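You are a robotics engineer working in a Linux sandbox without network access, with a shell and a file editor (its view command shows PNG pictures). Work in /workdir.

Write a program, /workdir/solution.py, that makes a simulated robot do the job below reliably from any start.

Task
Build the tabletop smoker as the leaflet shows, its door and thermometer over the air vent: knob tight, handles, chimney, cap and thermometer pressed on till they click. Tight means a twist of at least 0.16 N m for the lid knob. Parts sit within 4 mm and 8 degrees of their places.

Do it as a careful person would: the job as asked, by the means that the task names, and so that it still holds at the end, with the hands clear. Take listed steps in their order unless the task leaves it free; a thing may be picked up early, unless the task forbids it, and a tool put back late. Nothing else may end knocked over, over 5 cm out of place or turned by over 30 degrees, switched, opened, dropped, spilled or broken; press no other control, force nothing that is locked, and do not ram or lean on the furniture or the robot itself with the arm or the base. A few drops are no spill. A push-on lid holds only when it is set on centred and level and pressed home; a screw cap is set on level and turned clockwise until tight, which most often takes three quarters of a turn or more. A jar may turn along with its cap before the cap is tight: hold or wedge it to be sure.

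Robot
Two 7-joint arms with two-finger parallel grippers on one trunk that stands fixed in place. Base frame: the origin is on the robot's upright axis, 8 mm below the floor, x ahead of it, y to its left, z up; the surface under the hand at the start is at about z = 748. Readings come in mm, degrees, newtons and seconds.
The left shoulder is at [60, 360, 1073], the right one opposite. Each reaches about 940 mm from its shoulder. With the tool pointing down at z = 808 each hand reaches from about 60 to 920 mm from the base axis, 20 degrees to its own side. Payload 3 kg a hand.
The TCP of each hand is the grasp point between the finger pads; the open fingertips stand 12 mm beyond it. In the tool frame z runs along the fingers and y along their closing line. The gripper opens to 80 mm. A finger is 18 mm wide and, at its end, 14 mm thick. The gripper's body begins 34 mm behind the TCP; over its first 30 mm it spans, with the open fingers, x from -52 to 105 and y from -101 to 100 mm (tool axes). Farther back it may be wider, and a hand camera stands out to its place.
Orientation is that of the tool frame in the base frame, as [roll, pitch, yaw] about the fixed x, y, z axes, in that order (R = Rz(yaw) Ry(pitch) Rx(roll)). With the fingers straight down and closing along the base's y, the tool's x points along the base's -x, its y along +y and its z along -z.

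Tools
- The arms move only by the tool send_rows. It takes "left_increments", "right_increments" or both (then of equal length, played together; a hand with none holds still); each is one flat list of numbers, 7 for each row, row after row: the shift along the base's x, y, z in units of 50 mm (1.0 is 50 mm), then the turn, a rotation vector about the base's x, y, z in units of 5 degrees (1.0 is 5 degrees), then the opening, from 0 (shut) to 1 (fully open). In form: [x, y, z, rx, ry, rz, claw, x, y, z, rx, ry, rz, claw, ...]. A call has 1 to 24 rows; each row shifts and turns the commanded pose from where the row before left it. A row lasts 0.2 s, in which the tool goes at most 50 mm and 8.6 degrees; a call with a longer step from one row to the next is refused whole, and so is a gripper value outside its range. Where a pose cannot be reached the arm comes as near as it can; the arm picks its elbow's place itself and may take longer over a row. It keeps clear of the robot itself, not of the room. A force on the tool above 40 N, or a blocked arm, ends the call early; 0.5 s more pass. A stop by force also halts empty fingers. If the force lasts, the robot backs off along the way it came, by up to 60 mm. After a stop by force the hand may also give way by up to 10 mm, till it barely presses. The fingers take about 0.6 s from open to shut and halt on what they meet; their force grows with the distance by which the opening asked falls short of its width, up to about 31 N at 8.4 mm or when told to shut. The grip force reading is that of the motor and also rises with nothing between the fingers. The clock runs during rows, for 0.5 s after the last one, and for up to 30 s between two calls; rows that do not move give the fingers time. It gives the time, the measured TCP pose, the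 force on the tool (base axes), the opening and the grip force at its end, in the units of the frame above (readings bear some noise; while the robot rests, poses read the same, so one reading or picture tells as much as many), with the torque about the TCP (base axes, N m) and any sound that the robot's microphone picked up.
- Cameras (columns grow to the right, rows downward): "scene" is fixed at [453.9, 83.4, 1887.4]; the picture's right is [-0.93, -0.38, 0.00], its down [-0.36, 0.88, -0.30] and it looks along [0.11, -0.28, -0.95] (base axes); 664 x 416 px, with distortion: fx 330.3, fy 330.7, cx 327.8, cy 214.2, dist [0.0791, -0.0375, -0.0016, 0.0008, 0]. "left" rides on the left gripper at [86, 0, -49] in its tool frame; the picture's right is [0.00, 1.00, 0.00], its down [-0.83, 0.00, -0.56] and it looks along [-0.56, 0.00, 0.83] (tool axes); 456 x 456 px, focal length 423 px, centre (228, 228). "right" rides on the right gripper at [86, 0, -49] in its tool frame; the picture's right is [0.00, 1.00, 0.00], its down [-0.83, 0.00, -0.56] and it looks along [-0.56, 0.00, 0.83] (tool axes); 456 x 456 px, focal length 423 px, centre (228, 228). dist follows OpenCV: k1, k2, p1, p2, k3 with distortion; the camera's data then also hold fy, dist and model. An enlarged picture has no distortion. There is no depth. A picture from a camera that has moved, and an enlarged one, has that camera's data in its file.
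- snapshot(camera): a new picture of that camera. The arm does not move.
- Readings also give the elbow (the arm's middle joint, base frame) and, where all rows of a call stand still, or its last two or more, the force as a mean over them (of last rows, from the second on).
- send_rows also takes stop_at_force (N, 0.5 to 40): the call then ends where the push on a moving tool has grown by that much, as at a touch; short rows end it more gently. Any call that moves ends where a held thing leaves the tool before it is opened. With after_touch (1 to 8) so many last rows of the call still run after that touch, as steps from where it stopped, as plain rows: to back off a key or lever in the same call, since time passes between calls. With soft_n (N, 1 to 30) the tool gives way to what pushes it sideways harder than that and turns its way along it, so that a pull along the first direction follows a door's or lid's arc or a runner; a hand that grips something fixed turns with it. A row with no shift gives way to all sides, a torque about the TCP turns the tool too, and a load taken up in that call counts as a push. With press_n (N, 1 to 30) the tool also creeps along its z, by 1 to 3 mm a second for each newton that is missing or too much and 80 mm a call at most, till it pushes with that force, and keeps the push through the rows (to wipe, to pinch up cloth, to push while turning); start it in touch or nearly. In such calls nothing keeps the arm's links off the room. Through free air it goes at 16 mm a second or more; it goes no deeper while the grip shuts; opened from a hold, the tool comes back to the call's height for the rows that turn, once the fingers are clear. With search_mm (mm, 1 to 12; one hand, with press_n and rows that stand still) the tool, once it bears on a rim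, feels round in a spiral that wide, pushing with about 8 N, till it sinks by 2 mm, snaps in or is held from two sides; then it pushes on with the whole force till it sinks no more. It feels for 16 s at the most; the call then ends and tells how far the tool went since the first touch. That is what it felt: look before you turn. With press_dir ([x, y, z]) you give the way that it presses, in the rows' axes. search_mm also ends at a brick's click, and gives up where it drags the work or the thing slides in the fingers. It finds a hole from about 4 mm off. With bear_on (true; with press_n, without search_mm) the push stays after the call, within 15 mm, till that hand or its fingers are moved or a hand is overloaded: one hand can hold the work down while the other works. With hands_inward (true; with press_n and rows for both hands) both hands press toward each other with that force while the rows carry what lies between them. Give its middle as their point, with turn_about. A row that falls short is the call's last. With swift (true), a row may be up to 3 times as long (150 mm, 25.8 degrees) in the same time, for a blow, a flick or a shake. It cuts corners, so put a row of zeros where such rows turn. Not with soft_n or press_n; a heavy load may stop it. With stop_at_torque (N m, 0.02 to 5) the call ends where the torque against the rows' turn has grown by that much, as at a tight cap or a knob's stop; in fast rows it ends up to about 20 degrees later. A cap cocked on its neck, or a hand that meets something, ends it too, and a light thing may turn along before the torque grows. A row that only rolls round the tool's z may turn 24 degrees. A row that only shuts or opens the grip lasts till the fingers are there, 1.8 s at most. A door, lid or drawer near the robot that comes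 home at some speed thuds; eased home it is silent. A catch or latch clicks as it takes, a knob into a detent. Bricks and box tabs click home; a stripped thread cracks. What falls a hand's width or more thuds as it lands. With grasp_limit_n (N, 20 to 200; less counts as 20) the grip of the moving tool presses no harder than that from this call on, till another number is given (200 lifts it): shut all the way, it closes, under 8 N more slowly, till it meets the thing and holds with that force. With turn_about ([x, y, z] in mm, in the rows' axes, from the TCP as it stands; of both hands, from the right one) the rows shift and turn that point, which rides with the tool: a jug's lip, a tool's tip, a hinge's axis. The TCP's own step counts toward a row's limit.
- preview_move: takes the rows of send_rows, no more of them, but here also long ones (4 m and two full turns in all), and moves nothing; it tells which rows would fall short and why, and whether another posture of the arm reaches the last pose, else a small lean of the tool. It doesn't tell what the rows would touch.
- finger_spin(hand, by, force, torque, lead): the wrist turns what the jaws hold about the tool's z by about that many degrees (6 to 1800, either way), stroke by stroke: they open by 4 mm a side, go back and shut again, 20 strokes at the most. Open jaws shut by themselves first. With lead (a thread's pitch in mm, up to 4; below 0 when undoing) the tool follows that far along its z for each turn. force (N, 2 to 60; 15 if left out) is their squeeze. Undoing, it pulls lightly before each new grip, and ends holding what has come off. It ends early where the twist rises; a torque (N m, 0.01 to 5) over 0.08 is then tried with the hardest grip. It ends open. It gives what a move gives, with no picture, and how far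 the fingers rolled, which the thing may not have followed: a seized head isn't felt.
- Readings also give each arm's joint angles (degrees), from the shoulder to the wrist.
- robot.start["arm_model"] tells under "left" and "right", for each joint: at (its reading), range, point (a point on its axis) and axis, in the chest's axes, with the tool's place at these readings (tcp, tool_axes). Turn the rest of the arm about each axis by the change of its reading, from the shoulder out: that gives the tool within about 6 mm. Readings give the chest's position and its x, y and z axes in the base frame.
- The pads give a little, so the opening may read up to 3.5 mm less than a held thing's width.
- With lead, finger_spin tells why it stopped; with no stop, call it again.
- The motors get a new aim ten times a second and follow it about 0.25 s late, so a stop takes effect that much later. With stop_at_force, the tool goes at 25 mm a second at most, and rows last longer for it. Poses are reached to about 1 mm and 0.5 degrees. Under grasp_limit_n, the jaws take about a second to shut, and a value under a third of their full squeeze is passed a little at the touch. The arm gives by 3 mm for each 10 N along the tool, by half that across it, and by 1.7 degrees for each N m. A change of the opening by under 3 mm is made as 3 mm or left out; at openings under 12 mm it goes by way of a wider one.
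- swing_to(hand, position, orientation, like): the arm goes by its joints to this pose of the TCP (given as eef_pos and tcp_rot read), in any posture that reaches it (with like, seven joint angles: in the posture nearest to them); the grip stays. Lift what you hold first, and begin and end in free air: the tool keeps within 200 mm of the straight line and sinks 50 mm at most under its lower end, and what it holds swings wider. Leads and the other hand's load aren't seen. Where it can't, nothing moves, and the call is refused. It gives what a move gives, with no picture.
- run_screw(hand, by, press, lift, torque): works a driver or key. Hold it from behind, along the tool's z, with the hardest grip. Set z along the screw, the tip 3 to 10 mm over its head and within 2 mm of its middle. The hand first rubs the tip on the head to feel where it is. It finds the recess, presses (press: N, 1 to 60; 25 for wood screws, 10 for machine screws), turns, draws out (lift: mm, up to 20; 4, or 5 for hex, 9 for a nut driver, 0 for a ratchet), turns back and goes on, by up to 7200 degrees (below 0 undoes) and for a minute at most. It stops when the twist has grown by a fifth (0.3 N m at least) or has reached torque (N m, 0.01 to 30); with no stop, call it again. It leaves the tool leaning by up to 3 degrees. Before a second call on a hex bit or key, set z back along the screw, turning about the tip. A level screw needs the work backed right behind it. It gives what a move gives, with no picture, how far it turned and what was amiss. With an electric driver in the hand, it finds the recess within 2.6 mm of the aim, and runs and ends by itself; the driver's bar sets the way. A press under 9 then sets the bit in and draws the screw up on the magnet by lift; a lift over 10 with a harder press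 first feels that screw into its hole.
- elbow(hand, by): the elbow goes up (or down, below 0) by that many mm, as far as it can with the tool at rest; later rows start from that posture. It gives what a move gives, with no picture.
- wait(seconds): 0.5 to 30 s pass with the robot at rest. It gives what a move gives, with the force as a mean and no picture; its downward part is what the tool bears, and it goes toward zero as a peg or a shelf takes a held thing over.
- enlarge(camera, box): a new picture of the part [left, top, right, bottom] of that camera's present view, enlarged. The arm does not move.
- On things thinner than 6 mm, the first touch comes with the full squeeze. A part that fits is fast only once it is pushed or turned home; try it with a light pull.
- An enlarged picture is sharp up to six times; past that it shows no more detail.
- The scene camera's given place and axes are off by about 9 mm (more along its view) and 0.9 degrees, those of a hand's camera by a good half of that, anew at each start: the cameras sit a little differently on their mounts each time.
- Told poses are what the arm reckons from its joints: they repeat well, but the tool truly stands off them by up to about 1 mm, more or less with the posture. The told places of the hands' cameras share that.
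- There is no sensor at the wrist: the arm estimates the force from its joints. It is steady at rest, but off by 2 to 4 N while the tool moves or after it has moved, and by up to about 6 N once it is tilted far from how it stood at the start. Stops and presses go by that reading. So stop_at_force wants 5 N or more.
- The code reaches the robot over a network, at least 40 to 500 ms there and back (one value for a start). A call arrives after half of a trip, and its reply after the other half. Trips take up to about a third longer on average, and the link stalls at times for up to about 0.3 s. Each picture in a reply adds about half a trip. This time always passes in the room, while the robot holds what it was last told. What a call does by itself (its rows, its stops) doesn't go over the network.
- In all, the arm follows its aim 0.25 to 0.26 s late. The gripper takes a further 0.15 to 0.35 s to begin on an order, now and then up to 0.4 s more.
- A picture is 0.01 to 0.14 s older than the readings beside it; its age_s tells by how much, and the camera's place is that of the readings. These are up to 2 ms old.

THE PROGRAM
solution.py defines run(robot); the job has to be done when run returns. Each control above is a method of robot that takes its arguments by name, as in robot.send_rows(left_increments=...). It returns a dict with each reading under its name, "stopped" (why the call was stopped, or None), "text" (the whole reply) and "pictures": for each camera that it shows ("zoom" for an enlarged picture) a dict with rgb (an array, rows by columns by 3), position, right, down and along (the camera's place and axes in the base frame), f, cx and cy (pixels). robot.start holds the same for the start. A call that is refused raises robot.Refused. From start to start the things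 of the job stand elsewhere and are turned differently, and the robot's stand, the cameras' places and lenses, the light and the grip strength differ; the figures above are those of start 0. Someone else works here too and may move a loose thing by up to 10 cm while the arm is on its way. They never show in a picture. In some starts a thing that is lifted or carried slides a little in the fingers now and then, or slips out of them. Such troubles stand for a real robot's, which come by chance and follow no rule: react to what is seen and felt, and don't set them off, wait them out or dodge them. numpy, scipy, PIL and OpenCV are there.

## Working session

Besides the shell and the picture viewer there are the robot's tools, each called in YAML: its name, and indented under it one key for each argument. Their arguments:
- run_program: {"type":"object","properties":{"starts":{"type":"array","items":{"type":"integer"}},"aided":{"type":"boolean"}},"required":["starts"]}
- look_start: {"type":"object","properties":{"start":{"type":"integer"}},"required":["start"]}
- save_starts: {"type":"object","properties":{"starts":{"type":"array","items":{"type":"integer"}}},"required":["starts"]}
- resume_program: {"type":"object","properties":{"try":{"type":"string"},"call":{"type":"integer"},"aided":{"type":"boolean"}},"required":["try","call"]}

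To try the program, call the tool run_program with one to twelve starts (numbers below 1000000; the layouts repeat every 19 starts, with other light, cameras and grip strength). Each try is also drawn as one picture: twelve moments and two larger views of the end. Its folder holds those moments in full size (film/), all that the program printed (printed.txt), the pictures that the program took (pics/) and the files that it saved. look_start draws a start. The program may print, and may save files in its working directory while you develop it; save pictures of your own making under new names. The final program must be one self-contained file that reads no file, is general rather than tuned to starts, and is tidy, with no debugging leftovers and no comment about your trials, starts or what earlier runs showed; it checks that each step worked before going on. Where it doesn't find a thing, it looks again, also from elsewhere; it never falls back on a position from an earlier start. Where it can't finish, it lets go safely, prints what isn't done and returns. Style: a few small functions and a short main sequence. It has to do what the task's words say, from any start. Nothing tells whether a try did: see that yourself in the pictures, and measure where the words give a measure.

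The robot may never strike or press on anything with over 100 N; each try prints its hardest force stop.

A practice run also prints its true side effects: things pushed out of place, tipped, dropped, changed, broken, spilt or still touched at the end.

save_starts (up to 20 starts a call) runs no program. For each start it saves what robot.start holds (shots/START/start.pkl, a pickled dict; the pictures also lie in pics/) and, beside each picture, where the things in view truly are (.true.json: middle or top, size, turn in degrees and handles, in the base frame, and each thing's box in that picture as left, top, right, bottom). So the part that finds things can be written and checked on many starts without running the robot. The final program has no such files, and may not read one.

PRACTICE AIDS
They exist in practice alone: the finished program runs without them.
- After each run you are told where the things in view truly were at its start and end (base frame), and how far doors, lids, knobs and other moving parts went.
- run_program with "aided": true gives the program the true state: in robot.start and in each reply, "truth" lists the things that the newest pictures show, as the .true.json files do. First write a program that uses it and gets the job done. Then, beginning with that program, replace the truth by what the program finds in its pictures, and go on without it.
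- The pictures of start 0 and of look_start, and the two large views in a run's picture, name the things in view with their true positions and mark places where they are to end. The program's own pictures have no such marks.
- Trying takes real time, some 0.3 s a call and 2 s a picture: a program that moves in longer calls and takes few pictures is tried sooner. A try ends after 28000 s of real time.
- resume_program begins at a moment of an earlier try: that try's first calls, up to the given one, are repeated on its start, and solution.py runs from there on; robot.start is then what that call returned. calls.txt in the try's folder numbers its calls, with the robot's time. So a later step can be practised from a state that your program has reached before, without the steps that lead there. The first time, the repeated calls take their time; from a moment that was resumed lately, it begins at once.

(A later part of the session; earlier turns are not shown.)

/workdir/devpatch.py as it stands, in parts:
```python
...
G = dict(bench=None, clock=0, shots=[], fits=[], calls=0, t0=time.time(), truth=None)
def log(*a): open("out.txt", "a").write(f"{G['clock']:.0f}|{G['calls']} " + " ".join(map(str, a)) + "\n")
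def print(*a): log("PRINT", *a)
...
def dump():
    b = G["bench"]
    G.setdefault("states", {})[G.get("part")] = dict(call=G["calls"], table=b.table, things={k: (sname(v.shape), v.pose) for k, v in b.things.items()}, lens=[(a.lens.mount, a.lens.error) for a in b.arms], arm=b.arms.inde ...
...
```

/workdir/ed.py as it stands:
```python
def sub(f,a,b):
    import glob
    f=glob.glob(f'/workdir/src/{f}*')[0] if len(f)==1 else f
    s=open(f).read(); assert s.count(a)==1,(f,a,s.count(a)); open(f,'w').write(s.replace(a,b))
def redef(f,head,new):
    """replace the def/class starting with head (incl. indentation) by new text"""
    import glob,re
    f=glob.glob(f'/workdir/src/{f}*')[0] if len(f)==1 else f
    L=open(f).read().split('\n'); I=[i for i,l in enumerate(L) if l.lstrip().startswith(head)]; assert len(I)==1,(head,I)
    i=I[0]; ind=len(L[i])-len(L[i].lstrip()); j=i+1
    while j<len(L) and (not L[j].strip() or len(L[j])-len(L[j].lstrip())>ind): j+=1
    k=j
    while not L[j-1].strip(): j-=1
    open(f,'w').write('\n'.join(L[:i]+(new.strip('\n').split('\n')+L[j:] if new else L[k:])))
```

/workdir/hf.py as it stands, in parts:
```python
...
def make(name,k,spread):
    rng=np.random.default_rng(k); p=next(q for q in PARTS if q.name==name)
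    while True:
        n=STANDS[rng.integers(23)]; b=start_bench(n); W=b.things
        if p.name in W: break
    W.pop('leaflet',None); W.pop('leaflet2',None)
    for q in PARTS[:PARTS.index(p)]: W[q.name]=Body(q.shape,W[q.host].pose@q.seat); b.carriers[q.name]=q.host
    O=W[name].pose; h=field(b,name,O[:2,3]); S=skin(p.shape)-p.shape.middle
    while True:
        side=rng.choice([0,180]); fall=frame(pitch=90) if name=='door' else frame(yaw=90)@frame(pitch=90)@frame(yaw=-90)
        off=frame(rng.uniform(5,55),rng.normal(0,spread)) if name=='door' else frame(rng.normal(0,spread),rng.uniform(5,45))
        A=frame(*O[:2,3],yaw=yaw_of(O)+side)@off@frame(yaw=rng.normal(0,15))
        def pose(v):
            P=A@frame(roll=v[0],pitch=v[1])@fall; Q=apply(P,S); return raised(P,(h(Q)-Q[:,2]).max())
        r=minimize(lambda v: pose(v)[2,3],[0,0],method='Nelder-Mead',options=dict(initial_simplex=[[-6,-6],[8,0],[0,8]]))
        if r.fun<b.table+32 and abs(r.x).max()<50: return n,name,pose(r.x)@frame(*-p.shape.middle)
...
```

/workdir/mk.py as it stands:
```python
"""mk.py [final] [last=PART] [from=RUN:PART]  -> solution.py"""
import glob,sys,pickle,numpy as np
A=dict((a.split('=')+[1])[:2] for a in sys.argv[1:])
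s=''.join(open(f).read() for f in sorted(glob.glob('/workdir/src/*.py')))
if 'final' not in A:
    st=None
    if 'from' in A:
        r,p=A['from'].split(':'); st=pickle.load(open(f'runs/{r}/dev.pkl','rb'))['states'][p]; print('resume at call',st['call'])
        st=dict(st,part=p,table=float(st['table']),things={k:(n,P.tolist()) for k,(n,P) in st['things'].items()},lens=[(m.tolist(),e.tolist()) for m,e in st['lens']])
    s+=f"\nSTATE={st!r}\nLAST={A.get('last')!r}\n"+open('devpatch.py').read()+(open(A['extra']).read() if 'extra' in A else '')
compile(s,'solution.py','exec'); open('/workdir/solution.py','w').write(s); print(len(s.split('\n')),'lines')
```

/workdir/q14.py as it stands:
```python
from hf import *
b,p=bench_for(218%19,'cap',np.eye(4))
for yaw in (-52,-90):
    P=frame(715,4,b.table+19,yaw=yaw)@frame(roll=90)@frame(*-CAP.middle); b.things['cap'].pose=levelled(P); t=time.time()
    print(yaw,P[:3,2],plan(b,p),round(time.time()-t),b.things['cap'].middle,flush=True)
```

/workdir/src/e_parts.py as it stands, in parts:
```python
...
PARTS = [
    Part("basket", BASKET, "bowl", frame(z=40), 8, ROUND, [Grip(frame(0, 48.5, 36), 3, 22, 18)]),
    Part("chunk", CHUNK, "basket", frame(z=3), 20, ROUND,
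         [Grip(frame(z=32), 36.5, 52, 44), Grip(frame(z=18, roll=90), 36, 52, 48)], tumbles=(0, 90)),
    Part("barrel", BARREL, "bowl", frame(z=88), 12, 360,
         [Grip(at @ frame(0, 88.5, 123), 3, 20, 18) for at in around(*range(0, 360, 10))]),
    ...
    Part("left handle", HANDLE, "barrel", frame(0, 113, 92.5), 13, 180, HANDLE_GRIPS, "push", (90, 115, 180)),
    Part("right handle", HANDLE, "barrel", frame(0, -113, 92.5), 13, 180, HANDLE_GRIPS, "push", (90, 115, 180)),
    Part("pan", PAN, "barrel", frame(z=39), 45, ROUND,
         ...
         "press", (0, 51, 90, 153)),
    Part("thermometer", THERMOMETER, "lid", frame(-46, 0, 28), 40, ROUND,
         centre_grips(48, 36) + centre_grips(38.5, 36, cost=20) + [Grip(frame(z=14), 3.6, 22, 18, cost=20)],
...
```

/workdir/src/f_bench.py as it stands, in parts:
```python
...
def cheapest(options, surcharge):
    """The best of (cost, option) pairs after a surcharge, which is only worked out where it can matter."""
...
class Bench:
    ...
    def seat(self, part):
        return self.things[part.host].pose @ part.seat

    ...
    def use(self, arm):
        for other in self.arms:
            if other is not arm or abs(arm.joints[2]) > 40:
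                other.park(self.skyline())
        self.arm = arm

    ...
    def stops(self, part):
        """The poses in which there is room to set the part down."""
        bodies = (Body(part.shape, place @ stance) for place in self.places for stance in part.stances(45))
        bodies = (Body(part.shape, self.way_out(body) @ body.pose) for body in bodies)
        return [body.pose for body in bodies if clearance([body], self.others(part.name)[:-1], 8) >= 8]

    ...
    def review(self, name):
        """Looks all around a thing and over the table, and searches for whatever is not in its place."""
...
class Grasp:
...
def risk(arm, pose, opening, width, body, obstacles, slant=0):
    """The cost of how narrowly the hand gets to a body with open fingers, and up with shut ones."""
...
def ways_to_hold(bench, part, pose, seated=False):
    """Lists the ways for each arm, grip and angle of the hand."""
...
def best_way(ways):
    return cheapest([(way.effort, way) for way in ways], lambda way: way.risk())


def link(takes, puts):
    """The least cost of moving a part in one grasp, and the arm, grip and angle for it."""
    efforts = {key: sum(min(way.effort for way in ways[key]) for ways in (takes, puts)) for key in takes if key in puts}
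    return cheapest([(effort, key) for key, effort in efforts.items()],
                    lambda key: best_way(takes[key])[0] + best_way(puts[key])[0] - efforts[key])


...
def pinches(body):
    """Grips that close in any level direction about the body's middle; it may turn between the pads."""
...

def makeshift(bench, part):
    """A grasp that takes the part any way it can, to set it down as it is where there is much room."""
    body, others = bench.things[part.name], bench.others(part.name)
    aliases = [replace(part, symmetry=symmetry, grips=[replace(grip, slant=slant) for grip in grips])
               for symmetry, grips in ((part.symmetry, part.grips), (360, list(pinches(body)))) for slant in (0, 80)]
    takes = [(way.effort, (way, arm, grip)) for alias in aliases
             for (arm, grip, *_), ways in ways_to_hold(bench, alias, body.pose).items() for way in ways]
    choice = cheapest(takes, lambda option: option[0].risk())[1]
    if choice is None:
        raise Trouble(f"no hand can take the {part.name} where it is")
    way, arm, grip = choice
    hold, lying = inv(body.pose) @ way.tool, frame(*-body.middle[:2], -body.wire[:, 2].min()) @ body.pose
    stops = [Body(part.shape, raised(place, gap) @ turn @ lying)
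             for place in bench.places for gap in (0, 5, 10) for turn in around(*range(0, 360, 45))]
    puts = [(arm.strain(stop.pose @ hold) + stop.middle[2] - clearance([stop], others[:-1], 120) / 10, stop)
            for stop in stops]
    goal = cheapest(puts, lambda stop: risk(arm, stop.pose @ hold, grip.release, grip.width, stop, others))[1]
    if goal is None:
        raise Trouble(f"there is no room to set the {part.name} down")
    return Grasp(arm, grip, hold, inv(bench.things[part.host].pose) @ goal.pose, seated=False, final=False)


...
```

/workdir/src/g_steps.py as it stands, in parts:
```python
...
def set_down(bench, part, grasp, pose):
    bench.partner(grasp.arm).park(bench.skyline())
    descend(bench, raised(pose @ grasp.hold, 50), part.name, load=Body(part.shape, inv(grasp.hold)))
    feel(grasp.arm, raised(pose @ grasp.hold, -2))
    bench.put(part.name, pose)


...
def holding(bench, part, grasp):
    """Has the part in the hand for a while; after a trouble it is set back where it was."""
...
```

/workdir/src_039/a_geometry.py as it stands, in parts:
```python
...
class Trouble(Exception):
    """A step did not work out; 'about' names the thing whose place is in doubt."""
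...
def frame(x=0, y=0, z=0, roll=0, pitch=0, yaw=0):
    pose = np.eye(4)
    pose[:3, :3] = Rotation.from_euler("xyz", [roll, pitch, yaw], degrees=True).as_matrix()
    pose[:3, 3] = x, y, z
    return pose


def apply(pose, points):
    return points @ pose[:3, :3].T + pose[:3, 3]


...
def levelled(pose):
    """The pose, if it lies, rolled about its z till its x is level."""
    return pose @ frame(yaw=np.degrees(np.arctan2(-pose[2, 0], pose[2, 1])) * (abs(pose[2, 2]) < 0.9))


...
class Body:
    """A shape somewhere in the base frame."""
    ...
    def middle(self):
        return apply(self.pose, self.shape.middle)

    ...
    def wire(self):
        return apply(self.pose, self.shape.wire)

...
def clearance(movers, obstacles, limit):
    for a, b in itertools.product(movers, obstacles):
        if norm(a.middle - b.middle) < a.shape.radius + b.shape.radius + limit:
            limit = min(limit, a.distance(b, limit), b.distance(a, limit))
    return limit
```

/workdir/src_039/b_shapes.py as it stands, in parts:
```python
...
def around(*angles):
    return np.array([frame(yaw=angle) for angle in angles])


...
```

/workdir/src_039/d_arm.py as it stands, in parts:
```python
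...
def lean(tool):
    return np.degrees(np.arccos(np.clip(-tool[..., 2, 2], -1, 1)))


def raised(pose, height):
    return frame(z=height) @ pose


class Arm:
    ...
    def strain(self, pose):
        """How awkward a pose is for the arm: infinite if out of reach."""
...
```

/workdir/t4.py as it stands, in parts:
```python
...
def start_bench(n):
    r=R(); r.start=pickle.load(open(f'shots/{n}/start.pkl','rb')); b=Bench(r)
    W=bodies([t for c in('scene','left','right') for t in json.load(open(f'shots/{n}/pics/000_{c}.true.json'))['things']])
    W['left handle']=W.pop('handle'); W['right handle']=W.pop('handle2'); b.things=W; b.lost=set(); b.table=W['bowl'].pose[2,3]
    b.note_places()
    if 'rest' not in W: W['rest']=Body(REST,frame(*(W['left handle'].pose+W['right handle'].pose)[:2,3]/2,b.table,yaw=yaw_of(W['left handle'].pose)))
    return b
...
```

```bash
cd /workdir && python3 - <<'E'
from ed import *
redef('f','def makeshift(','''def roomiest(bench, part, grasp):
    """The pose, with the most room around it, in which the grasp can set the part down as it lies."""
    body, others, options = bench.things[part.name], bench.others(part.name), []
    lying = frame(*-body.middle[:2], -body.wire[:, 2].min()) @ body.pose
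    for place, gap, turn in itertools.product(bench.places, (0, 5, 10), around(*range(0, 360, 45))):
        stop = Body(part.shape, raised(place, gap) @ turn @ lying)
        room = clearance([stop], others[:-1], 120)
        options += [(grasp.arm.strain(stop.pose @ grasp.hold) + gap - room / 10, stop)] * (room > 20)
    stop = cheapest(options, lambda option: risk(
        grasp.arm, option.pose @ grasp.hold, grasp.grip.release, grasp.grip.width, option, others))[1]
    if stop is None:
        raise Trouble(f"there is no room to set the {part.name} down")
    return stop.pose


def makeshift(bench, part):
    """A grasp that takes the part any way it can, to move it into the open."""
    body = bench.things[part.name]
    aliases = [replace(part, symmetry=symmetry, grips=[replace(grip, slant=slant) for grip in grips])
               for symmetry, grips in ((part.symmetry, part.grips), (360, list(pinches(body)))) for slant in (0, 80)]
    takes = [(way.effort, (way, arm, grip)) for alias in aliases
             for (arm, grip, *_), ways in ways_to_hold(bench, alias, body.pose).items() for way in ways]
    choice = cheapest(takes, lambda option: option[0].risk())[1]
    if choice is None:
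        raise Trouble(f"no hand can take the {part.name} where it is")
    way, arm, grip = choice
    grasp = Grasp(arm, grip, inv(body.pose) @ way.tool, np.eye(4), seated=False, final=False)
    return replace(grasp, goal=inv(bench.things[part.host].pose) @ roomiest(bench, part, grasp))
''')
sub('f','''        options += [(grasp.arm.strain(stop.pose @ grasp.hold) + gap - room / 10, stop)] * (room > 20)
''','''        if room > 20:
            options.append((grasp.arm.strain(stop.pose @ grasp.hold) + gap - room / 10, stop))
''')
E
cat > x_mk.py <<'E'

_install, _pinches = install, pinches
def move_it(bench, part, g):
    log("PRINT MOVE", part.name, g.arm.name, "w", round(g.grip.width), "pinch", g.grip.leeway != 4, "slant", g.grip.slant, "lean", round(lean(bench.things[part.name].pose @ g.hold)), "to", (bench.things[part.host].pose @ g.goal)[:3, 3])
    bench.use(g.arm)
    try:
        with holding(bench, part, g):
            log("PRINT held", g.arm.width); set_down(bench, part, g, bench.things[part.host].pose @ g.goal)
        return True
    except Trouble as t: log("PRINT", t)
def install(bench, _):
    P = {p.name: p for p in PARTS}; bowl = bench.things["bowl"].pose; G["part"] = "x"; dump()
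    name, tilt = min(CASES, key=lambda c: norm(bowl[:2, 3] - c[0]))[1:]
    part = P[name]; G["part"] = name; body = bench.things[name]; host = lambda: bench.things[part.host].pose
    takes = ways_to_hold(bench, part, body.pose); lying = replace(part, tumbles=(tilt,))
    for stop in sorted(bench.stops(lying), key=lambda s: -clearance([Body(part.shape, s)], bench.others(name)[:-1], 120))[:40]:
        puts = ways_to_hold(bench, part, stop); key = link(takes, puts)[1]
        if key: break
    hold = inv(body.pose) @ best_way(takes[key])[1].tool
    move_it(bench, part, Grasp(*key[:2], hold, inv(host()) @ best_way(puts[key])[1].tool @ inv(hold), False, False))
    for _ in range(2):
        bench.review(name)
        g = makeshift(bench, replace(part, grips=[])); low = frame(*-body.middle[:2], -body.wire[:, 2].min() + 1) @ body.pose
        O = [(r + abs(a - 270) / 3, Body(part.shape, bowl @ frame(yaw=a) @ frame(r, yaw=y) @ low)) for r in range(120, 165, 4) for a in (250, 260, 270, 280, 290) for y in range(0, 360, 10)]
        O = [(c + g.arm.strain(b.pose @ g.hold), b) for c, b in O if clearance([b], bench.others(name)[:-1], 3) >= 3]
        b = cheapest(O, lambda b: risk(g.arm, b.pose @ g.hold, g.grip.release, g.grip.width, b, bench.others(name)))[1]
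        if b is None:
            O = [(r + abs(a - 90) / 3, Body(part.shape, bowl @ frame(yaw=a) @ frame(r, yaw=y) @ low)) for r in range(120, 165, 6) for a in range(60, 250, 15) for y in range(0, 360, 10)]
            O = [(c + g.arm.strain(b.pose @ g.hold), b) for c, b in O if clearance([b], bench.others(name)[:-1], 3) >= 3]
            b = cheapest(O, lambda b: risk(g.arm, b.pose @ g.hold, g.grip.release, g.grip.width, b, bench.others(name)))[1]
        if b is not None: g.goal = inv(host()) @ b.pose; log("PRINT spot", apply(inv(bowl), b.middle))
        if move_it(bench, part, g): break
    _install(bench, P["barrel"]); bench.arms[0].sounds += "snap"; _install(bench, P["right handle"]); G["part"] = name
    for _ in range(3):
        bench.review(name)
        if move_it(bench, part, makeshift(bench, part)): break
    raise Trouble("practice over")
CASES = [((696, 136), "cap", 90), ((737, 60), "cap", 51), ((745, -75), "cap", 153), ((682, 246), "chimney", 90), ((725, -34), "thermometer", 68), ((698, -160), "knob", 100)]
E
python3 mk.py extra=x_mk.py; export OMP_NUM_THREADS=1 OPENBLAS_NUM_THREADS=1; timeout 100 python3 q14.py; tail -n 22 devpatch.py | cut -c1-260
```

```text
1831 lines
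-52 [-0.79 -0.62  0.  ]  r-1 30/30 r0 42/48 6 [ 738.97  149.22 1076.25]
-90 [-1. -0.  0.]  r-1 30/30 r0 36/54 4 [ 738.97  149.22 1076.25]
traced("is_seated", lambda r, b, p: f"{r} {six(inv(b.seat(p)) @ b.things[p.name].pose)}", Bench)
traced("survey", lambda r, b: f"table {b.table:.1f} lens {[six(a.lens.error) for a in b.arms]} missing {b.lost} rss {resource.getrusage(resource.RUSAGE_SELF).ru_maxrss >> 10}", Bench)
_init = Bench.__init__
def bench_init(s, robot):
    G["bench"] = s; _init(s, robot)
    if STATE:
        s.table, s.arm = STATE["table"], s.arms[STATE["arm"]]; s.things = {k: Body(globals()[n], np.array(p)) for k, (n, p) in STATE["things"].items()}
        for a, (m, e) in zip(s.arms, STATE["lens"]): a.lens = Lens(np.array(m), np.array(e))
        s.places = [np.array(p) for p in STATE.get("places", [])]; s.survey = lambda: None; s.lost, s.carriers, s.arms[0].sounds = STATE["lost"], STATE["carriers"], STATE["clicks"] * "snap"
        del PARTS[:[p.name for p in PARTS].index(STATE["part"])]
    if LAST: del PARTS[[p.name for p in PARTS].index(LAST) + 1:]
Bench.__init__ = bench_init
_run = run
def run(robot):
    try: _run(Spy(robot))
    except Exception: log("CRASH", traceback.format_exc())
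    finally:
        log(f"END real {time.time() - G['t0']:.0f} cpu {time.process_time():.0f} rss {resource.getrusage(resource.RUSAGE_SELF).ru_maxrss >> 10}")
        with open("rgb.tmp", "rb") as f:
            for p in G["shots"]: p["rgb"] = pickle.load(f)
        open("rgb.tmp", "w").close()
        pickle.dump({k: G.get(k) for k in ("shots", "fits", "states")}, open("dev.pkl", "wb"))
```

```bash
cd /workdir && cat > q15.py <<'E'
from hf import *
G={}; dump=lambda:0; log=lambda *a: print(*a,flush=True)
exec(open('x_mk.py').read())
def move_it(b,p,g):
    Q=b.things[p.host].pose@g.goal; print(' move',p.name,g.arm.name,round(g.grip.width),g.grip.leeway!=4,g.grip.slant,Q[:3,3].round(),flush=True); b.things[p.name].pose=levelled(Q); return True
def _install(b,p): b.things[p.name].pose=b.seat(p); b.carriers[p.name]=p.host
for n in sys.argv[1:]:
    b=start_bench(int(n)); b.review=lambda n:0; b.things.pop('leaflet',0); b.things.pop('leaflet2',0); t=time.time()
    try: install(b,None)
    except Exception as x: print(n,repr(x),round(time.time()-t),flush=True)
E
export OMP_NUM_THREADS=1 OPENBLAS_NUM_THREADS=1; (timeout 200 python3 q15.py 9 10 7 > a1.txt 2>&1 & timeout 200 python3 q15.py 8 6 11 > a2.txt 2>&1; wait); cat a1.txt a2.txt | cut -c1-200 | head -c 3000
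```

```text
 move cap left 38 False 0 [511. 174. 764.]
PRINT spot [  0.  144.   19.9]
 move cap left 29 True 0 [667. 269. 764.]
 move cap left 29 True 80 [825. 386. 764.]
9 Trouble('practice over') 11
 move cap left 38 False 0 [527. 257. 756.]
PRINT spot [-38.82 144.89  18.04]
 move cap left 34 True 0 [673. 184. 756.]
10 Trouble('no hand can take the cap where it is') 23
7 AttributeError("'NoneType' object has no attribute 'tool'") 1
8 AttributeError("'NoneType' object has no attribute 'tool'") 2
 move thermometer right 36 False 0 [ 788. -370.  745.]
PRINT spot [-129.9    75.     11.73]
 move thermometer right 41 True 0 [597. -29. 746.]
 move thermometer right 36 False 0 [ 769. -363.  745.]
6 Trouble('practice over') 17
11 AttributeError("'NoneType' object has no attribute 'tool'") 3
```

```bash
cd /workdir && python3 - <<'E'
s=open('x_mk.py').read()
s=s.replace('''    for stop in sorted(bench.stops(lying), key=lambda s: -clearance([Body(part.shape, s)], bench.others(name)[:-1], 120))[:40]:''','''    for stop in (s for t in (tilt, *[t for t in part.tumbles if t]) for s in sorted(bench.stops(replace(part, tumbles=(t,))), key=lambda s: -clearance([Body(part.shape, s)], bench.others(name)[:-1], 120))):''')
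s=s.replace('''bench.arms[0].sounds += "snap"; _install(bench, P["right handle"]);''','''right = apply(inv(bowl), body.middle)[1] < 0; bench.arms[0].sounds += "snap" * int(right); _install(bench, P["right handle" if right else "left handle"]);''')
s=s.replace('''    hold = inv(body.pose) @ best_way(takes[key])[1].tool
    move_it(bench, part, Grasp(*key[:2], hold, inv(host()) @ best_way(puts[key])[1].tool @ inv(hold), False, False))
''','''    if key:
        hold = inv(body.pose) @ best_way(takes[key])[1].tool
        move_it(bench, part, Grasp(*key[:2], hold, inv(host()) @ best_way(puts[key])[1].tool @ inv(hold), False, False))
''')
open('x_mk.py','w').write(s)
E
export OMP_NUM_THREADS=1 OPENBLAS_NUM_THREADS=1; (timeout 200 python3 q15.py 9 10 7 > a1.txt 2>&1 & timeout 200 python3 q15.py 8 11 > a2.txt 2>&1; wait); cat a1.txt a2.txt | cut -c1-200 | head -c 3000
```

```text
 move cap left 38 False 0 [511. 174. 764.]
PRINT spot [  0.  144.   19.9]
 move cap left 29 True 0 [667. 269. 764.]
 move cap left 29 True 80 [825. 386. 764.]
9 Trouble('practice over') 11
 move cap left 38 False 0 [527. 257. 756.]
PRINT spot [-38.82 144.89  18.04]
 move cap left 34 True 0 [673. 184. 756.]
10 Trouble('no hand can take the cap where it is') 23
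 move cap right 38 False 0 [532. 148. 758.]
PRINT spot [ -49.25 -135.32   18.04]
 move cap right 33 True 0 [ 711. -223.  758.]
7 Trouble('no hand can take the cap where it is') 21
 move knob right 30 False 0 [690.  50. 753.]
PRINT spot [-38.82 144.89  14.21]
 move knob right 35 True 0 [ 715. -123.  754.]
 move knob left 30 False 80 [689.  48. 763.]
8 Trouble('practice over') 17
 move knob right 30 False 0 [ 498. -436.  749.]
PRINT spot [-72.   124.71  14.21]
 move knob right 32 True 0 [698. -25. 749.]
11 Trouble('no hand can take the knob where it is') 19
```

```bash
cd /workdir && sed -i 's/((737, 60), "cap", 51)/((737, 60), "cap", 90)/' x_mk.py && python3 mk.py extra=x_mk.py
```

```text
1832 lines
```

run_program:
  starts: [218,219,217,215,220]

```text
start 218: the program ran to its end; ended at 1141 s after 536 calls; force stops 0; side effects: none; picture: runs/040_start218/film.png
truly, at the start (base frame, mm): fire bowl middle [699.0, 137.0, 782.0], turned -73.0 degrees; charcoal basket middle [501.0, 248.0, 753.0], turned -79.0 degrees; hickory chunk middle [501.0, 79.0, 750.0], turned 54.0 degrees; smoker barrel middle [807.0, 378.0, 798.0], turned -69.0 degrees; fire door middle [651.0, -146.0, 776.0], turned -54.0 degrees; water pan middle [736.0, -378.0, 764.0], turned 138.0 degrees; cooking grate middle [443.0, 461.0, 745.0], turned -63.0 degrees; smoker lid middle [782.0, -73.0, 767.0], turned -73.0 degrees; side handle middle [876.0, -208.0, 754.0], turned -73.0 degrees; side handle middle [890.0, -256.0, 754.0], turned -73.0 degrees; lid knob middle [816.0, -292.0, 749.0], turned 144.0 degrees; chimney middle [575.0, -37.0, 772.0], turned -54.0 degrees; chimney cap middle [608.0, -84.0, 756.0], turned -54.0 degrees; lid thermometer middle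 [541.0, 12.0, 768.0], turned -54.0 degrees; parts stand middle [601.0, -74.0, 755.0], turned -54.0 degrees; handle rest middle [883.0, -232.0, 742.0], turned -73.0 degrees
truly, at the end (base frame, mm): fire bowl middle [699.0, 137.0, 782.0], turned -73.0 degrees; charcoal basket middle [501.0, 248.0, 753.0], turned -79.0 degrees; hickory chunk middle [501.0, 79.0, 750.0], turned 54.0 degrees; smoker barrel middle [691.0, 134.0, 886.0], turned -73.0 degrees; fire door middle [651.0, -146.0, 776.0], turned -54.0 degrees; water pan middle [736.0, -378.0, 764.0], turned 138.0 degrees; cooking grate middle [443.0, 461.0, 745.0], turned -63.0 degrees; smoker lid middle [782.0, -73.0, 767.0], turned -73.0 degrees; side handle middle [664.0, 243.0, 929.0], turned -73.0 degrees; side handle middle [890.0, -256.0, 754.0], turned -73.0 degrees; lid knob middle [816.0, -292.0, 749.0], turned 144.0 degrees; chimney middle [575.0, -37.0, 772.0], turned -54.0 degrees; chimney cap middle [761.0, 191.0, 746.0], turned 125.0 degrees; lid thermometer middle [541.0, 12.0, 768.0], turned -54.0 degrees; hopper middle [363.0, 650.0, 769.0], turned -73.0 degrees; skin spout middle [507.0, 677.0, 782.0], turned 96.0 degrees

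start 219: the program ran to its end; ended at 1131 s after 506 calls; force stops 0; side effects: none; picture: runs/040_start219/film.png
truly, at the start (base frame, mm): fire bowl middle [740.0, 60.0, 782.0], turned -80.0 degrees; charcoal basket middle [598.0, 215.0, 753.0], turned -51.0 degrees; hickory chunk middle [495.0, 119.0, 750.0], turned -12.0 degrees; smoker barrel middle [846.0, 302.0, 798.0], turned -60.0 degrees; fire door middle [595.0, -224.0, 776.0], turned -80.0 degrees; water pan middle [681.0, -417.0, 764.0], turned -116.0 degrees; cooking grate middle [543.0, 410.0, 745.0], turned -72.0 degrees; smoker lid middle [794.0, -159.0, 767.0], turned -80.0 degrees; side handle middle [916.0, -298.0, 754.0], turned -102.0 degrees; side handle middle [906.0, -347.0, 754.0], turned -102.0 degrees; lid knob middle [737.0, -262.0, 749.0], turned -84.0 degrees; chimney middle [573.0, -93.0, 772.0], turned -80.0 degrees; chimney cap middle [583.0, -149.0, 756.0], turned -80.0 degrees; lid thermometer middle [563.0, -34.0, 768.0], turned -80.0 degrees; parts stand middle [581.0, -137.0, 755.0], turned -80.0 degrees; handle rest middle [911.0, -323.0, 742.0], turned -102.0 degrees
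truly, at the end (base frame, mm): fire bowl middle [740.0, 60.0, 782.0], turned -80.0 degrees; charcoal basket middle [598.0, 215.0, 753.0], turned -51.0 degrees; hickory chunk middle [495.0, 119.0, 750.0], turned -12.0 degrees; smoker barrel middle [731.0, 57.0, 886.0], turned -80.0 degrees; fire door middle [595.0, -224.0, 776.0], turned -80.0 degrees; water pan middle [681.0, -417.0, 764.0], turned -116.0 degrees; cooking grate middle [543.0, 410.0, 745.0], turned -72.0 degrees; smoker lid middle [794.0, -159.0, 767.0], turned -80.0 degrees; side handle middle [717.0, 169.0, 929.0], turned -79.0 degrees; side handle middle [906.0, -347.0, 754.0], turned -102.0 degrees; lid knob middle [737.0, -262.0, 749.0], turned -84.0 degrees; chimney middle [573.0, -93.0, 772.0], turned -80.0 degrees; chimney cap middle [679.0, 191.0, 751.0], turned 149.0 degrees; lid thermometer middle [563.0, -34.0, 768.0], turned -80.0 degrees; hopper middle [477.0, 615.0, 769.0], turned -80.0 degrees

start 217: the program ran to its end; ended at 356 s after 153 calls; force stops 0; side effects: none; picture: runs/040_start217/film.png
truly, at the start (base frame, mm): fire bowl middle [684.0, 246.0, 783.0], turned -66.0 degrees; charcoal basket middle [483.0, 334.0, 754.0], turned -88.0 degrees; hickory chunk middle [461.0, 192.0, 751.0], turned -142.0 degrees; smoker barrel middle [759.0, 481.0, 799.0], turned -71.0 degrees; fire door middle [569.0, -57.0, 777.0], turned -81.0 degrees; water pan middle [723.0, -280.0, 765.0], turned -127.0 degrees; cooking grate middle [409.0, 548.0, 746.0], turned -58.0 degrees; smoker lid middle [758.0, 25.0, 768.0], turned -61.0 degrees; side handle middle [914.0, -107.0, 756.0], turned -94.0 degrees; side handle middle [911.0, -157.0, 756.0],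 turned -94.0 degrees; lid knob middle [669.0, -118.0, 750.0], turned -119.0 degrees; chimney middle [550.0, 74.0, 773.0], turned -81.0 degrees; chimney cap middle [559.0, 18.0, 757.0], turned -81.0 degrees; lid thermometer middle [542.0, 134.0, 769.0], turned -81.0 degrees; parts stand middle [557.0, 30.0, 756.0], turned -81.0 degrees
truly, at the end (base frame, mm): fire bowl middle [684.0, 246.0, 783.0], turned -66.0 degrees; charcoal basket middle [483.0, 334.0, 754.0], turned -88.0 degrees; hickory chunk middle [461.0, 192.0, 751.0], turned -142.0 degrees; smoker barrel middle [759.0, 481.0, 799.0], turned -71.0 degrees; fire door middle [569.0, -57.0, 777.0], turned -81.0 degrees; water pan middle [723.0, -280.0, 765.0], turned -127.0 degrees; cooking grate middle [409.0, 548.0, 746.0], turned -58.0 degrees; smoker lid middle [758.0, 25.0, 768.0], turned -61.0 degrees; side handle middle [914.0, -107.0, 756.0], turned -94.0 degrees; side handle middle [911.0, -157.0, 756.0], turned -94.0 degrees; lid knob middle [669.0, -118.0, 750.0], turned -119.0 degrees; chimney middle [447.0, 439.0, 747.0], turned -45.0 degrees; chimney cap middle [559.0, 18.0, 757.0], turned -81.0 degrees; lid thermometer middle [542.0, 134.0, 769.0], turned -81.0 degrees

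start 215: the program ran to its end; ended at 1084 s after 461 calls; force stops 0; side effects: none; picture: runs/040_start215/film.png
truly, at the start (base frame, mm): fire bowl middle [726.0, -34.0, 788.0], turned -62.0 degrees; charcoal basket middle [578.0, 114.0, 759.0], turned -51.0 degrees; hickory chunk middle [509.0, 10.0, 756.0], turned -63.0 degrees; smoker barrel middle [823.0, 218.0, 804.0], turned -66.0 degrees; fire door middle [642.0, -291.0, 782.0], turned -66.0 degrees; water pan middle [743.0, -522.0, 770.0], turned 50.0 degrees; cooking grate middle [512.0, 315.0, 751.0], turned -68.0 degrees; smoker lid middle [798.0, -253.0, 773.0], turned -72.0 degrees; side handle middle [925.0, -408.0, 761.0], turned -91.0 degrees; side handle middle [925.0, -458.0, 761.0], turned -91.0 degrees; lid knob middle [729.0, -346.0, 755.0], turned -46.0 degrees; chimney middle [590.0, -169.0, 778.0], turned -66.0 degrees; chimney cap middle [613.0, -221.0, 762.0], turned -66.0 degrees; lid thermometer middle [567.0, -113.0, 774.0], turned -66.0 degrees; parts stand middle [608.0, -210.0, 761.0], turned -66.0 degrees
truly, at the end (base frame, mm): fire bowl middle [726.0, -34.0, 788.0], turned -62.0 degrees; charcoal basket middle [578.0, 114.0, 759.0], turned -51.0 degrees; hickory chunk middle [509.0, 10.0, 756.0], turned -63.0 degrees; smoker barrel middle [718.0, -37.0, 892.0], turned -62.0 degrees; fire door middle [642.0, -291.0, 782.0], turned -66.0 degrees; water pan middle [743.0, -522.0, 770.0], turned 50.0 degrees; cooking grate middle [512.0, 315.0, 751.0], turned -68.0 degrees; smoker lid middle [798.0, -253.0, 773.0], turned -72.0 degrees; side handle middle [925.0, -408.0, 761.0], turned -91.0 degrees; side handle middle [775.0, -135.0, 935.0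], turned -61.0 degrees; lid knob middle [729.0, -346.0, 755.0], turned -46.0 degrees; chimney middle [590.0, -169.0, 778.0], turned -66.0 degrees; chimney cap middle [613.0, -221.0, 762.0], turned -66.0 degrees; lid thermometer middle [769.0, -388.0, 756.0], turned 150.0 degrees; hopper middle [449.0, 511.0, 775.0], turned -78.0 degrees

start 220: the program ran to its end; ended at 923 s after 421 calls; force stops 0; side effects: none; picture: runs/040_start220/film.png
truly, at the start (base frame, mm): fire bowl middle [700.0, -161.0, 793.0], turned -115.0 degrees; charcoal basket middle [673.0, 61.0, 764.0], turned -105.0 degrees; hickory chunk middle [552.0, 78.0, 761.0], turned 171.0 degrees; smoker barrel middle [888.0, 29.0, 809.0], turned -104.0 degrees; fire door middle [420.0, -295.0, 787.0], turned -115.0 degrees; water pan middle [384.0, -529.0, 775.0], turned -151.0 degrees; cooking grate middle [727.0, 251.0, 756.0], turned -105.0 degrees; smoker lid middle [613.0, -375.0, 778.0], turned -111.0 degrees; side handle middle [621.0, -558.0, 766.0], turned -99.0 degrees; side handle middle [614.0, -607.0, 766.0], turned -99.0 degrees; lid knob middle [326.0, -391.0, 760.0], turned 36.0 degrees; chimney middle [477.0, -176.0, 783.0], turned -115.0 degrees; chimney cap middle [453.0, -228.0, 767.0], turned -115.0 degrees; lid thermometer middle [504.0, -122.0, 779.0], turned -115.0 degrees; parts stand middle [458.0, -217.0, 766.0], turned -115.0 degrees
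truly, at the end (base frame, mm): fire bowl middle [700.0, -161.0, 793.0], turned -115.0 degrees; charcoal basket middle [673.0, 61.0, 764.0], turned -105.0 degrees; hickory chunk middle [552.0, 78.0, 761.0], turned 171.0 degrees; smoker barrel middle [692.0, -157.0, 897.0], turned -114.0 degrees; fire door middle [420.0, -295.0, 787.0], turned -115.0 degrees; water pan middle [384.0, -529.0, 775.0], turned -151.0 degrees; cooking grate middle [727.0, 251.0, 756.0], turned -105.0 degrees; smoker lid middle [613.0, -375.0, 778.0], turned -111.0 degrees; side handle middle [744.0, -57.0, 940.0], turned 66.0 degrees; side handle middle [614.0, -607.0, 766.0], turned -99.0 degrees; lid knob middle [642.0, -19.0, 756.0], turned 180.0 degrees; chimney middle [477.0, -176.0, 783.0], turned -115.0 degrees; chimney cap middle [453.0, -228.0, 767.0], turned -115.0 degrees; lid thermometer middle [504.0, -122.0, 779.0], turned -115.0 degrees
```

```bash
cd /workdir; for d in runs/040*; do echo "## $d"; grep "PRINT\|FOUND\|CRASH\|EVENT" $d/out.txt | grep -v snap | cut -c1-170; done | head -c 7000
```

```text
## runs/040_start215
106|51 PRINT MOVE thermometer right w 36 pinch False slant 0 lean 48 to [ 769.1 -364.   739.1]
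174|70 PRINT held 34.6
332|143   review FOUND thermometer [ 767.6 -388.8  749.3] tilt 71
332|143 PRINT spot [-106.1  106.1   13. ]
332|143 PRINT MOVE thermometer right w 37 pinch True slant 0 lean 0 to [602.4  -0.6 743. ]
417|167 PRINT the fingers did not close on it
546|230   review FOUND thermometer [ 765.5 -388.4  749.2] tilt 70
546|230 PRINT spot [-97.6  97.6  12.5]
546|230 PRINT MOVE thermometer right w 40 pinch True slant 0 lean 6 to [614.   -3.1 742. ]
628|254 PRINT the fingers did not close on it
980|429   review FOUND thermometer [ 768.6 -395.4  756.4] tilt 91
980|429 PRINT MOVE thermometer right w 36 pinch False slant 0 lean 1 to [ 782.4 -365.7  756.7]
1059|452 PRINT held 34.6
1078|460 PRINT Stopped: practice over. Not done: basket, chunk, barrel, door, left handle, right handle, pan, grate, lid, knob, chimney, cap, thermometer.
## runs/040_start217
98|53 PRINT MOVE chimney left w 28 pinch False slant 0 lean 48 to [424.2 419.8 747.9]
169|74 PRINT held 27.4
315|150   review FOUND chimney [447.1 439.  747.7] tilt 90
315|150 PRINT Stopped: there is no room to set the chimney down. Not done: basket, chunk, barrel, door, left handle, right handle, pan, grate, lid, knob, chimney, cap, th
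## runs/040_start218
91|51 PRINT MOVE cap left w 38 pinch False slant 0 lean 54 to [510.8 172.5 751. ]
163|73 PRINT held 36.6
310|149   review FOUND cap [494.4 166.8 750. ] tilt 91
310|149 PRINT spot [  0.  150.   19.9]
310|149 PRINT MOVE cap left w 30 pinch True slant 0 lean 0 to [665.7 279.6 751.9]
379|169 PRINT held 28.7
700|352   review FOUND cap [652.4 278.6 750.4] tilt 92
700|352 PRINT MOVE cap left w 29 pinch True slant 80 lean 24 to [821.9 389.9 751.4]
773|374 PRINT held 27.4
775|375 EVENT travel/move/follow heard: thud stopped in row 7 (left hand): the held thing left the tool
778|377 PRINT the left hand was stopped: stopped in row 7 (left hand): the held thing left the tool; the commanded pose is now the measured one
889|441   review FOUND cap [629.7 310.6 745.3] tilt 149
889|441 PRINT MOVE cap left w 38 pinch True slant 80 lean 24 to [812.2 386.8 758.3]
965|461 PRINT held 35.9
970|462 EVENT travel/move/follow heard: thud stopped in row 21 (left hand): the held thing left the tool
988|469 PRINT the left hand was stopped: stopped in row 21 (left hand): the held thing left the tool; the commanded pose is now the measured one
1101|533 PRINT Stopped: the cap is nowhere to be seen. Not done: basket, chunk, barrel, door, left handle, right handle, pan, grate, lid, knob, chimney, cap, thermometer.
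## runs/040_start219
94|51 PRINT MOVE cap left w 38 pinch False slant 0 lean 54 to [528.4 274.4 751.2]
169|72 PRINT held 36.8
323|148   review FOUND cap [515.2 266.5 750.7] tilt 91
323|148 PRINT spot [-37.3 139.1  20. ]
323|148 PRINT MOVE cap left w 29 pinch True slant 0 lean 0 to [684.7 203.  751.9]
395|169 PRINT held 27.4
714|343   review FOUND cap [679.5 190.8 750.8] tilt 92
714|343 PRINT MOVE cap left w 39 pinch True slant 80 lean 54 to [720.  273.4 756.4]
770|353 PRINT something is in the way of the left hand
888|417   review FOUND cap [679.  190.8 750.7] tilt 91
888|417 PRINT MOVE cap left w 39 pinch True slant 80 lean 54 to [720.1 273.5 756.1]
949|429 PRINT something is in the way of the left hand
1066|493   review FOUND cap [679.5 190.7 750.8] tilt 92
1066|493 PRINT MOVE cap left w 39 pinch True slant 80 lean 54 to [720.  273.4 756.3]
1123|504 PRINT something is in the way of the left hand
1123|504 PRINT Stopped: practice over. Not done: basket, chunk, barrel, door, left handle, right handle, pan, grate, lid, knob, chimney, cap, thermometer.
## runs/040_start220
96|52 PRINT MOVE knob right w 30 pinch False slant 0 lean 42 to [ 498.5 -435.7  750.3]
155|68 PRINT held 28.8
298|142   review FOUND knob [ 498.5 -448.7  756.1] tilt 69
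298|142 PRINT spot [-72.  124.7  14.6]
298|142 PRINT MOVE knob right w 32 pinch True slant 0 lean 6 to [698.1 -25.  750.3]
369|162 PRINT held 30.2
371|163 EVENT travel/move/follow stopped in row 6 (right hand): the held thing left the tool
374|165 PRINT the right hand was stopped: stopped in row 6 (right hand): the held thing left the tool; the commanded pose is now the measured one
488|228   review FOUND knob [ 507.3 -702.4  756.7] tilt 66
488|228 PRINT spot [-106.1  106.1   15.2]
488|228 PRINT MOVE knob right w 30 pinch True slant 0 lean 0 to [652.  -32.9 750.2]
555|247 PRINT held 29.0
882|418   review FOUND knob [642.6 -19.  755.9] tilt 69
882|418 PRINT Stopped: no hand can take the knob where it is. Not done: basket, chunk, barrel, door, left handle, right handle, pan, grate, lid, knob, chimney, cap, therm
```

```bash
cd /workdir && awk -F'[| ]' '$2>=343 && $2<=356' runs/040_start219/out.txt | cut -c1-230 | head -c 3500; echo; awk -F'[| ]' '$2>=160 && $2<=165' runs/040_start220/out.txt | cut -c1-230 | head -c 1500;  awk -F'[| ]' '$2>=372 && $2<=376 || $2>=459 && $2<=463' runs/040_start218/out.txt | cut -c1-230 | head -c 2500
```

```text
714|343   review FOUND cap [679.5 190.8 750.8] tilt 92
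714|343 PRINT MOVE cap left w 39 pinch True slant 80 lean 54 to [720.  273.4 756.4]
760|348   fit#17 locate CAP [74] by [-0.6  0.7 -0.  -0.1  0.  -0.4] at [686.  203.8 751.4 -30.5] score [0.32]
767|350    . reach/feel/follow l {'stop_at_force': 6} [728.4 261.6 864.9] F [-2.8  1.5  2.6] Tz 0.1 w 47.0 left hand out of reach, approached as far as the arm can: row 5 (row 5: the arm is stretched; short by 5.0 mm and 0.0 degre
768|351    . reach/feel/follow l {'stop_at_force': 6} [728.2 262.8 856.6] F [-1.6  2.1  1.1] Tz 0.14 w 47.0
768|351   feel reach off [-23.1   0.1  83.5]
770|352    . let_go/jaws/stay l {} [728.1 262.  856.7] F [-1.9  1.3  1.5] Tz 0.07 w 51.0
770|353    . let_go/move/follow l {} [728.1 262.  856.7] F [-1.9  1.4  1.6] Tz 0.07 w 51.0 left hand out of reach, approached as far as the arm can: row 1 (row 1: the arm is stretched; short by 9.0 mm and 0.0 degrees)
770|353 PRINT something is in the way of the left hand

367|161    . close_in/jaws/stay r {} [ 500.7 -449.2  758.2] F [0.6 0.1 0.2] Tz -0.07 w 30.2
369|162   take w 30.2
369|162 PRINT held 30.2
371|163 EVENT travel/move/follow stopped in row 6 (right hand): the held thing left the tool
371|163    . travel/move/follow r {} [ 500.  -449.1  881.5] F [-0.2  1.   0.5] Tz -0.13 w 0.0 stopped in row 6 (right hand): the held thing left the tool
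373|164    . let_go/jaws/stay r {} [ 499.9 -449.3  881.2] F [0.  1.3 0.1] Tz -0.09 w 40.0
374|165 PRINT the right hand was stopped: stopped in row 6 (right hand): the held thing left the tool; the commanded pose is now the measured one
770|373    . close_in/jaws/stay l {} [653.1 279.4 753.3] F [ 1.5  0.1 -0.2] Tz 0.4 w 27.4
773|374   take w 27.4
773|374 PRINT held 27.4
775|375 EVENT travel/move/follow heard: thud stopped in row 7 (left hand): the held thing left the tool
775|375    . travel/move/follow l {} [651.7 312.2 902. ] F [ 1.1  0.8 -1.9] Tz 0.28 w 0.0 heard: thud stopped in row 7 (left hand): the held thing left the tool
777|376    . let_go/jaws/stay l {} [651.8 312.2 902.2] F [ 1.1  0.7 -1.9] Tz 0.3 w 37.1
963|460    . close_in/jaws/stay l {} [631.  312.  748.7] F [1.2 0.1 0. ] Tz 0.3 w 35.9
965|461   take w 35.9
965|461 PRINT held 35.9
970|462 EVENT travel/move/follow heard: thud stopped in row 21 (left hand): the held thing left the tool
970|462    . travel/move/follow l {} [810.9 379.1 881.4] F [ 1.   0.8 -0.8] Tz 0.16 w 13.6 heard: thud stopped in row 21 (left hand): the held thing left the tool
```

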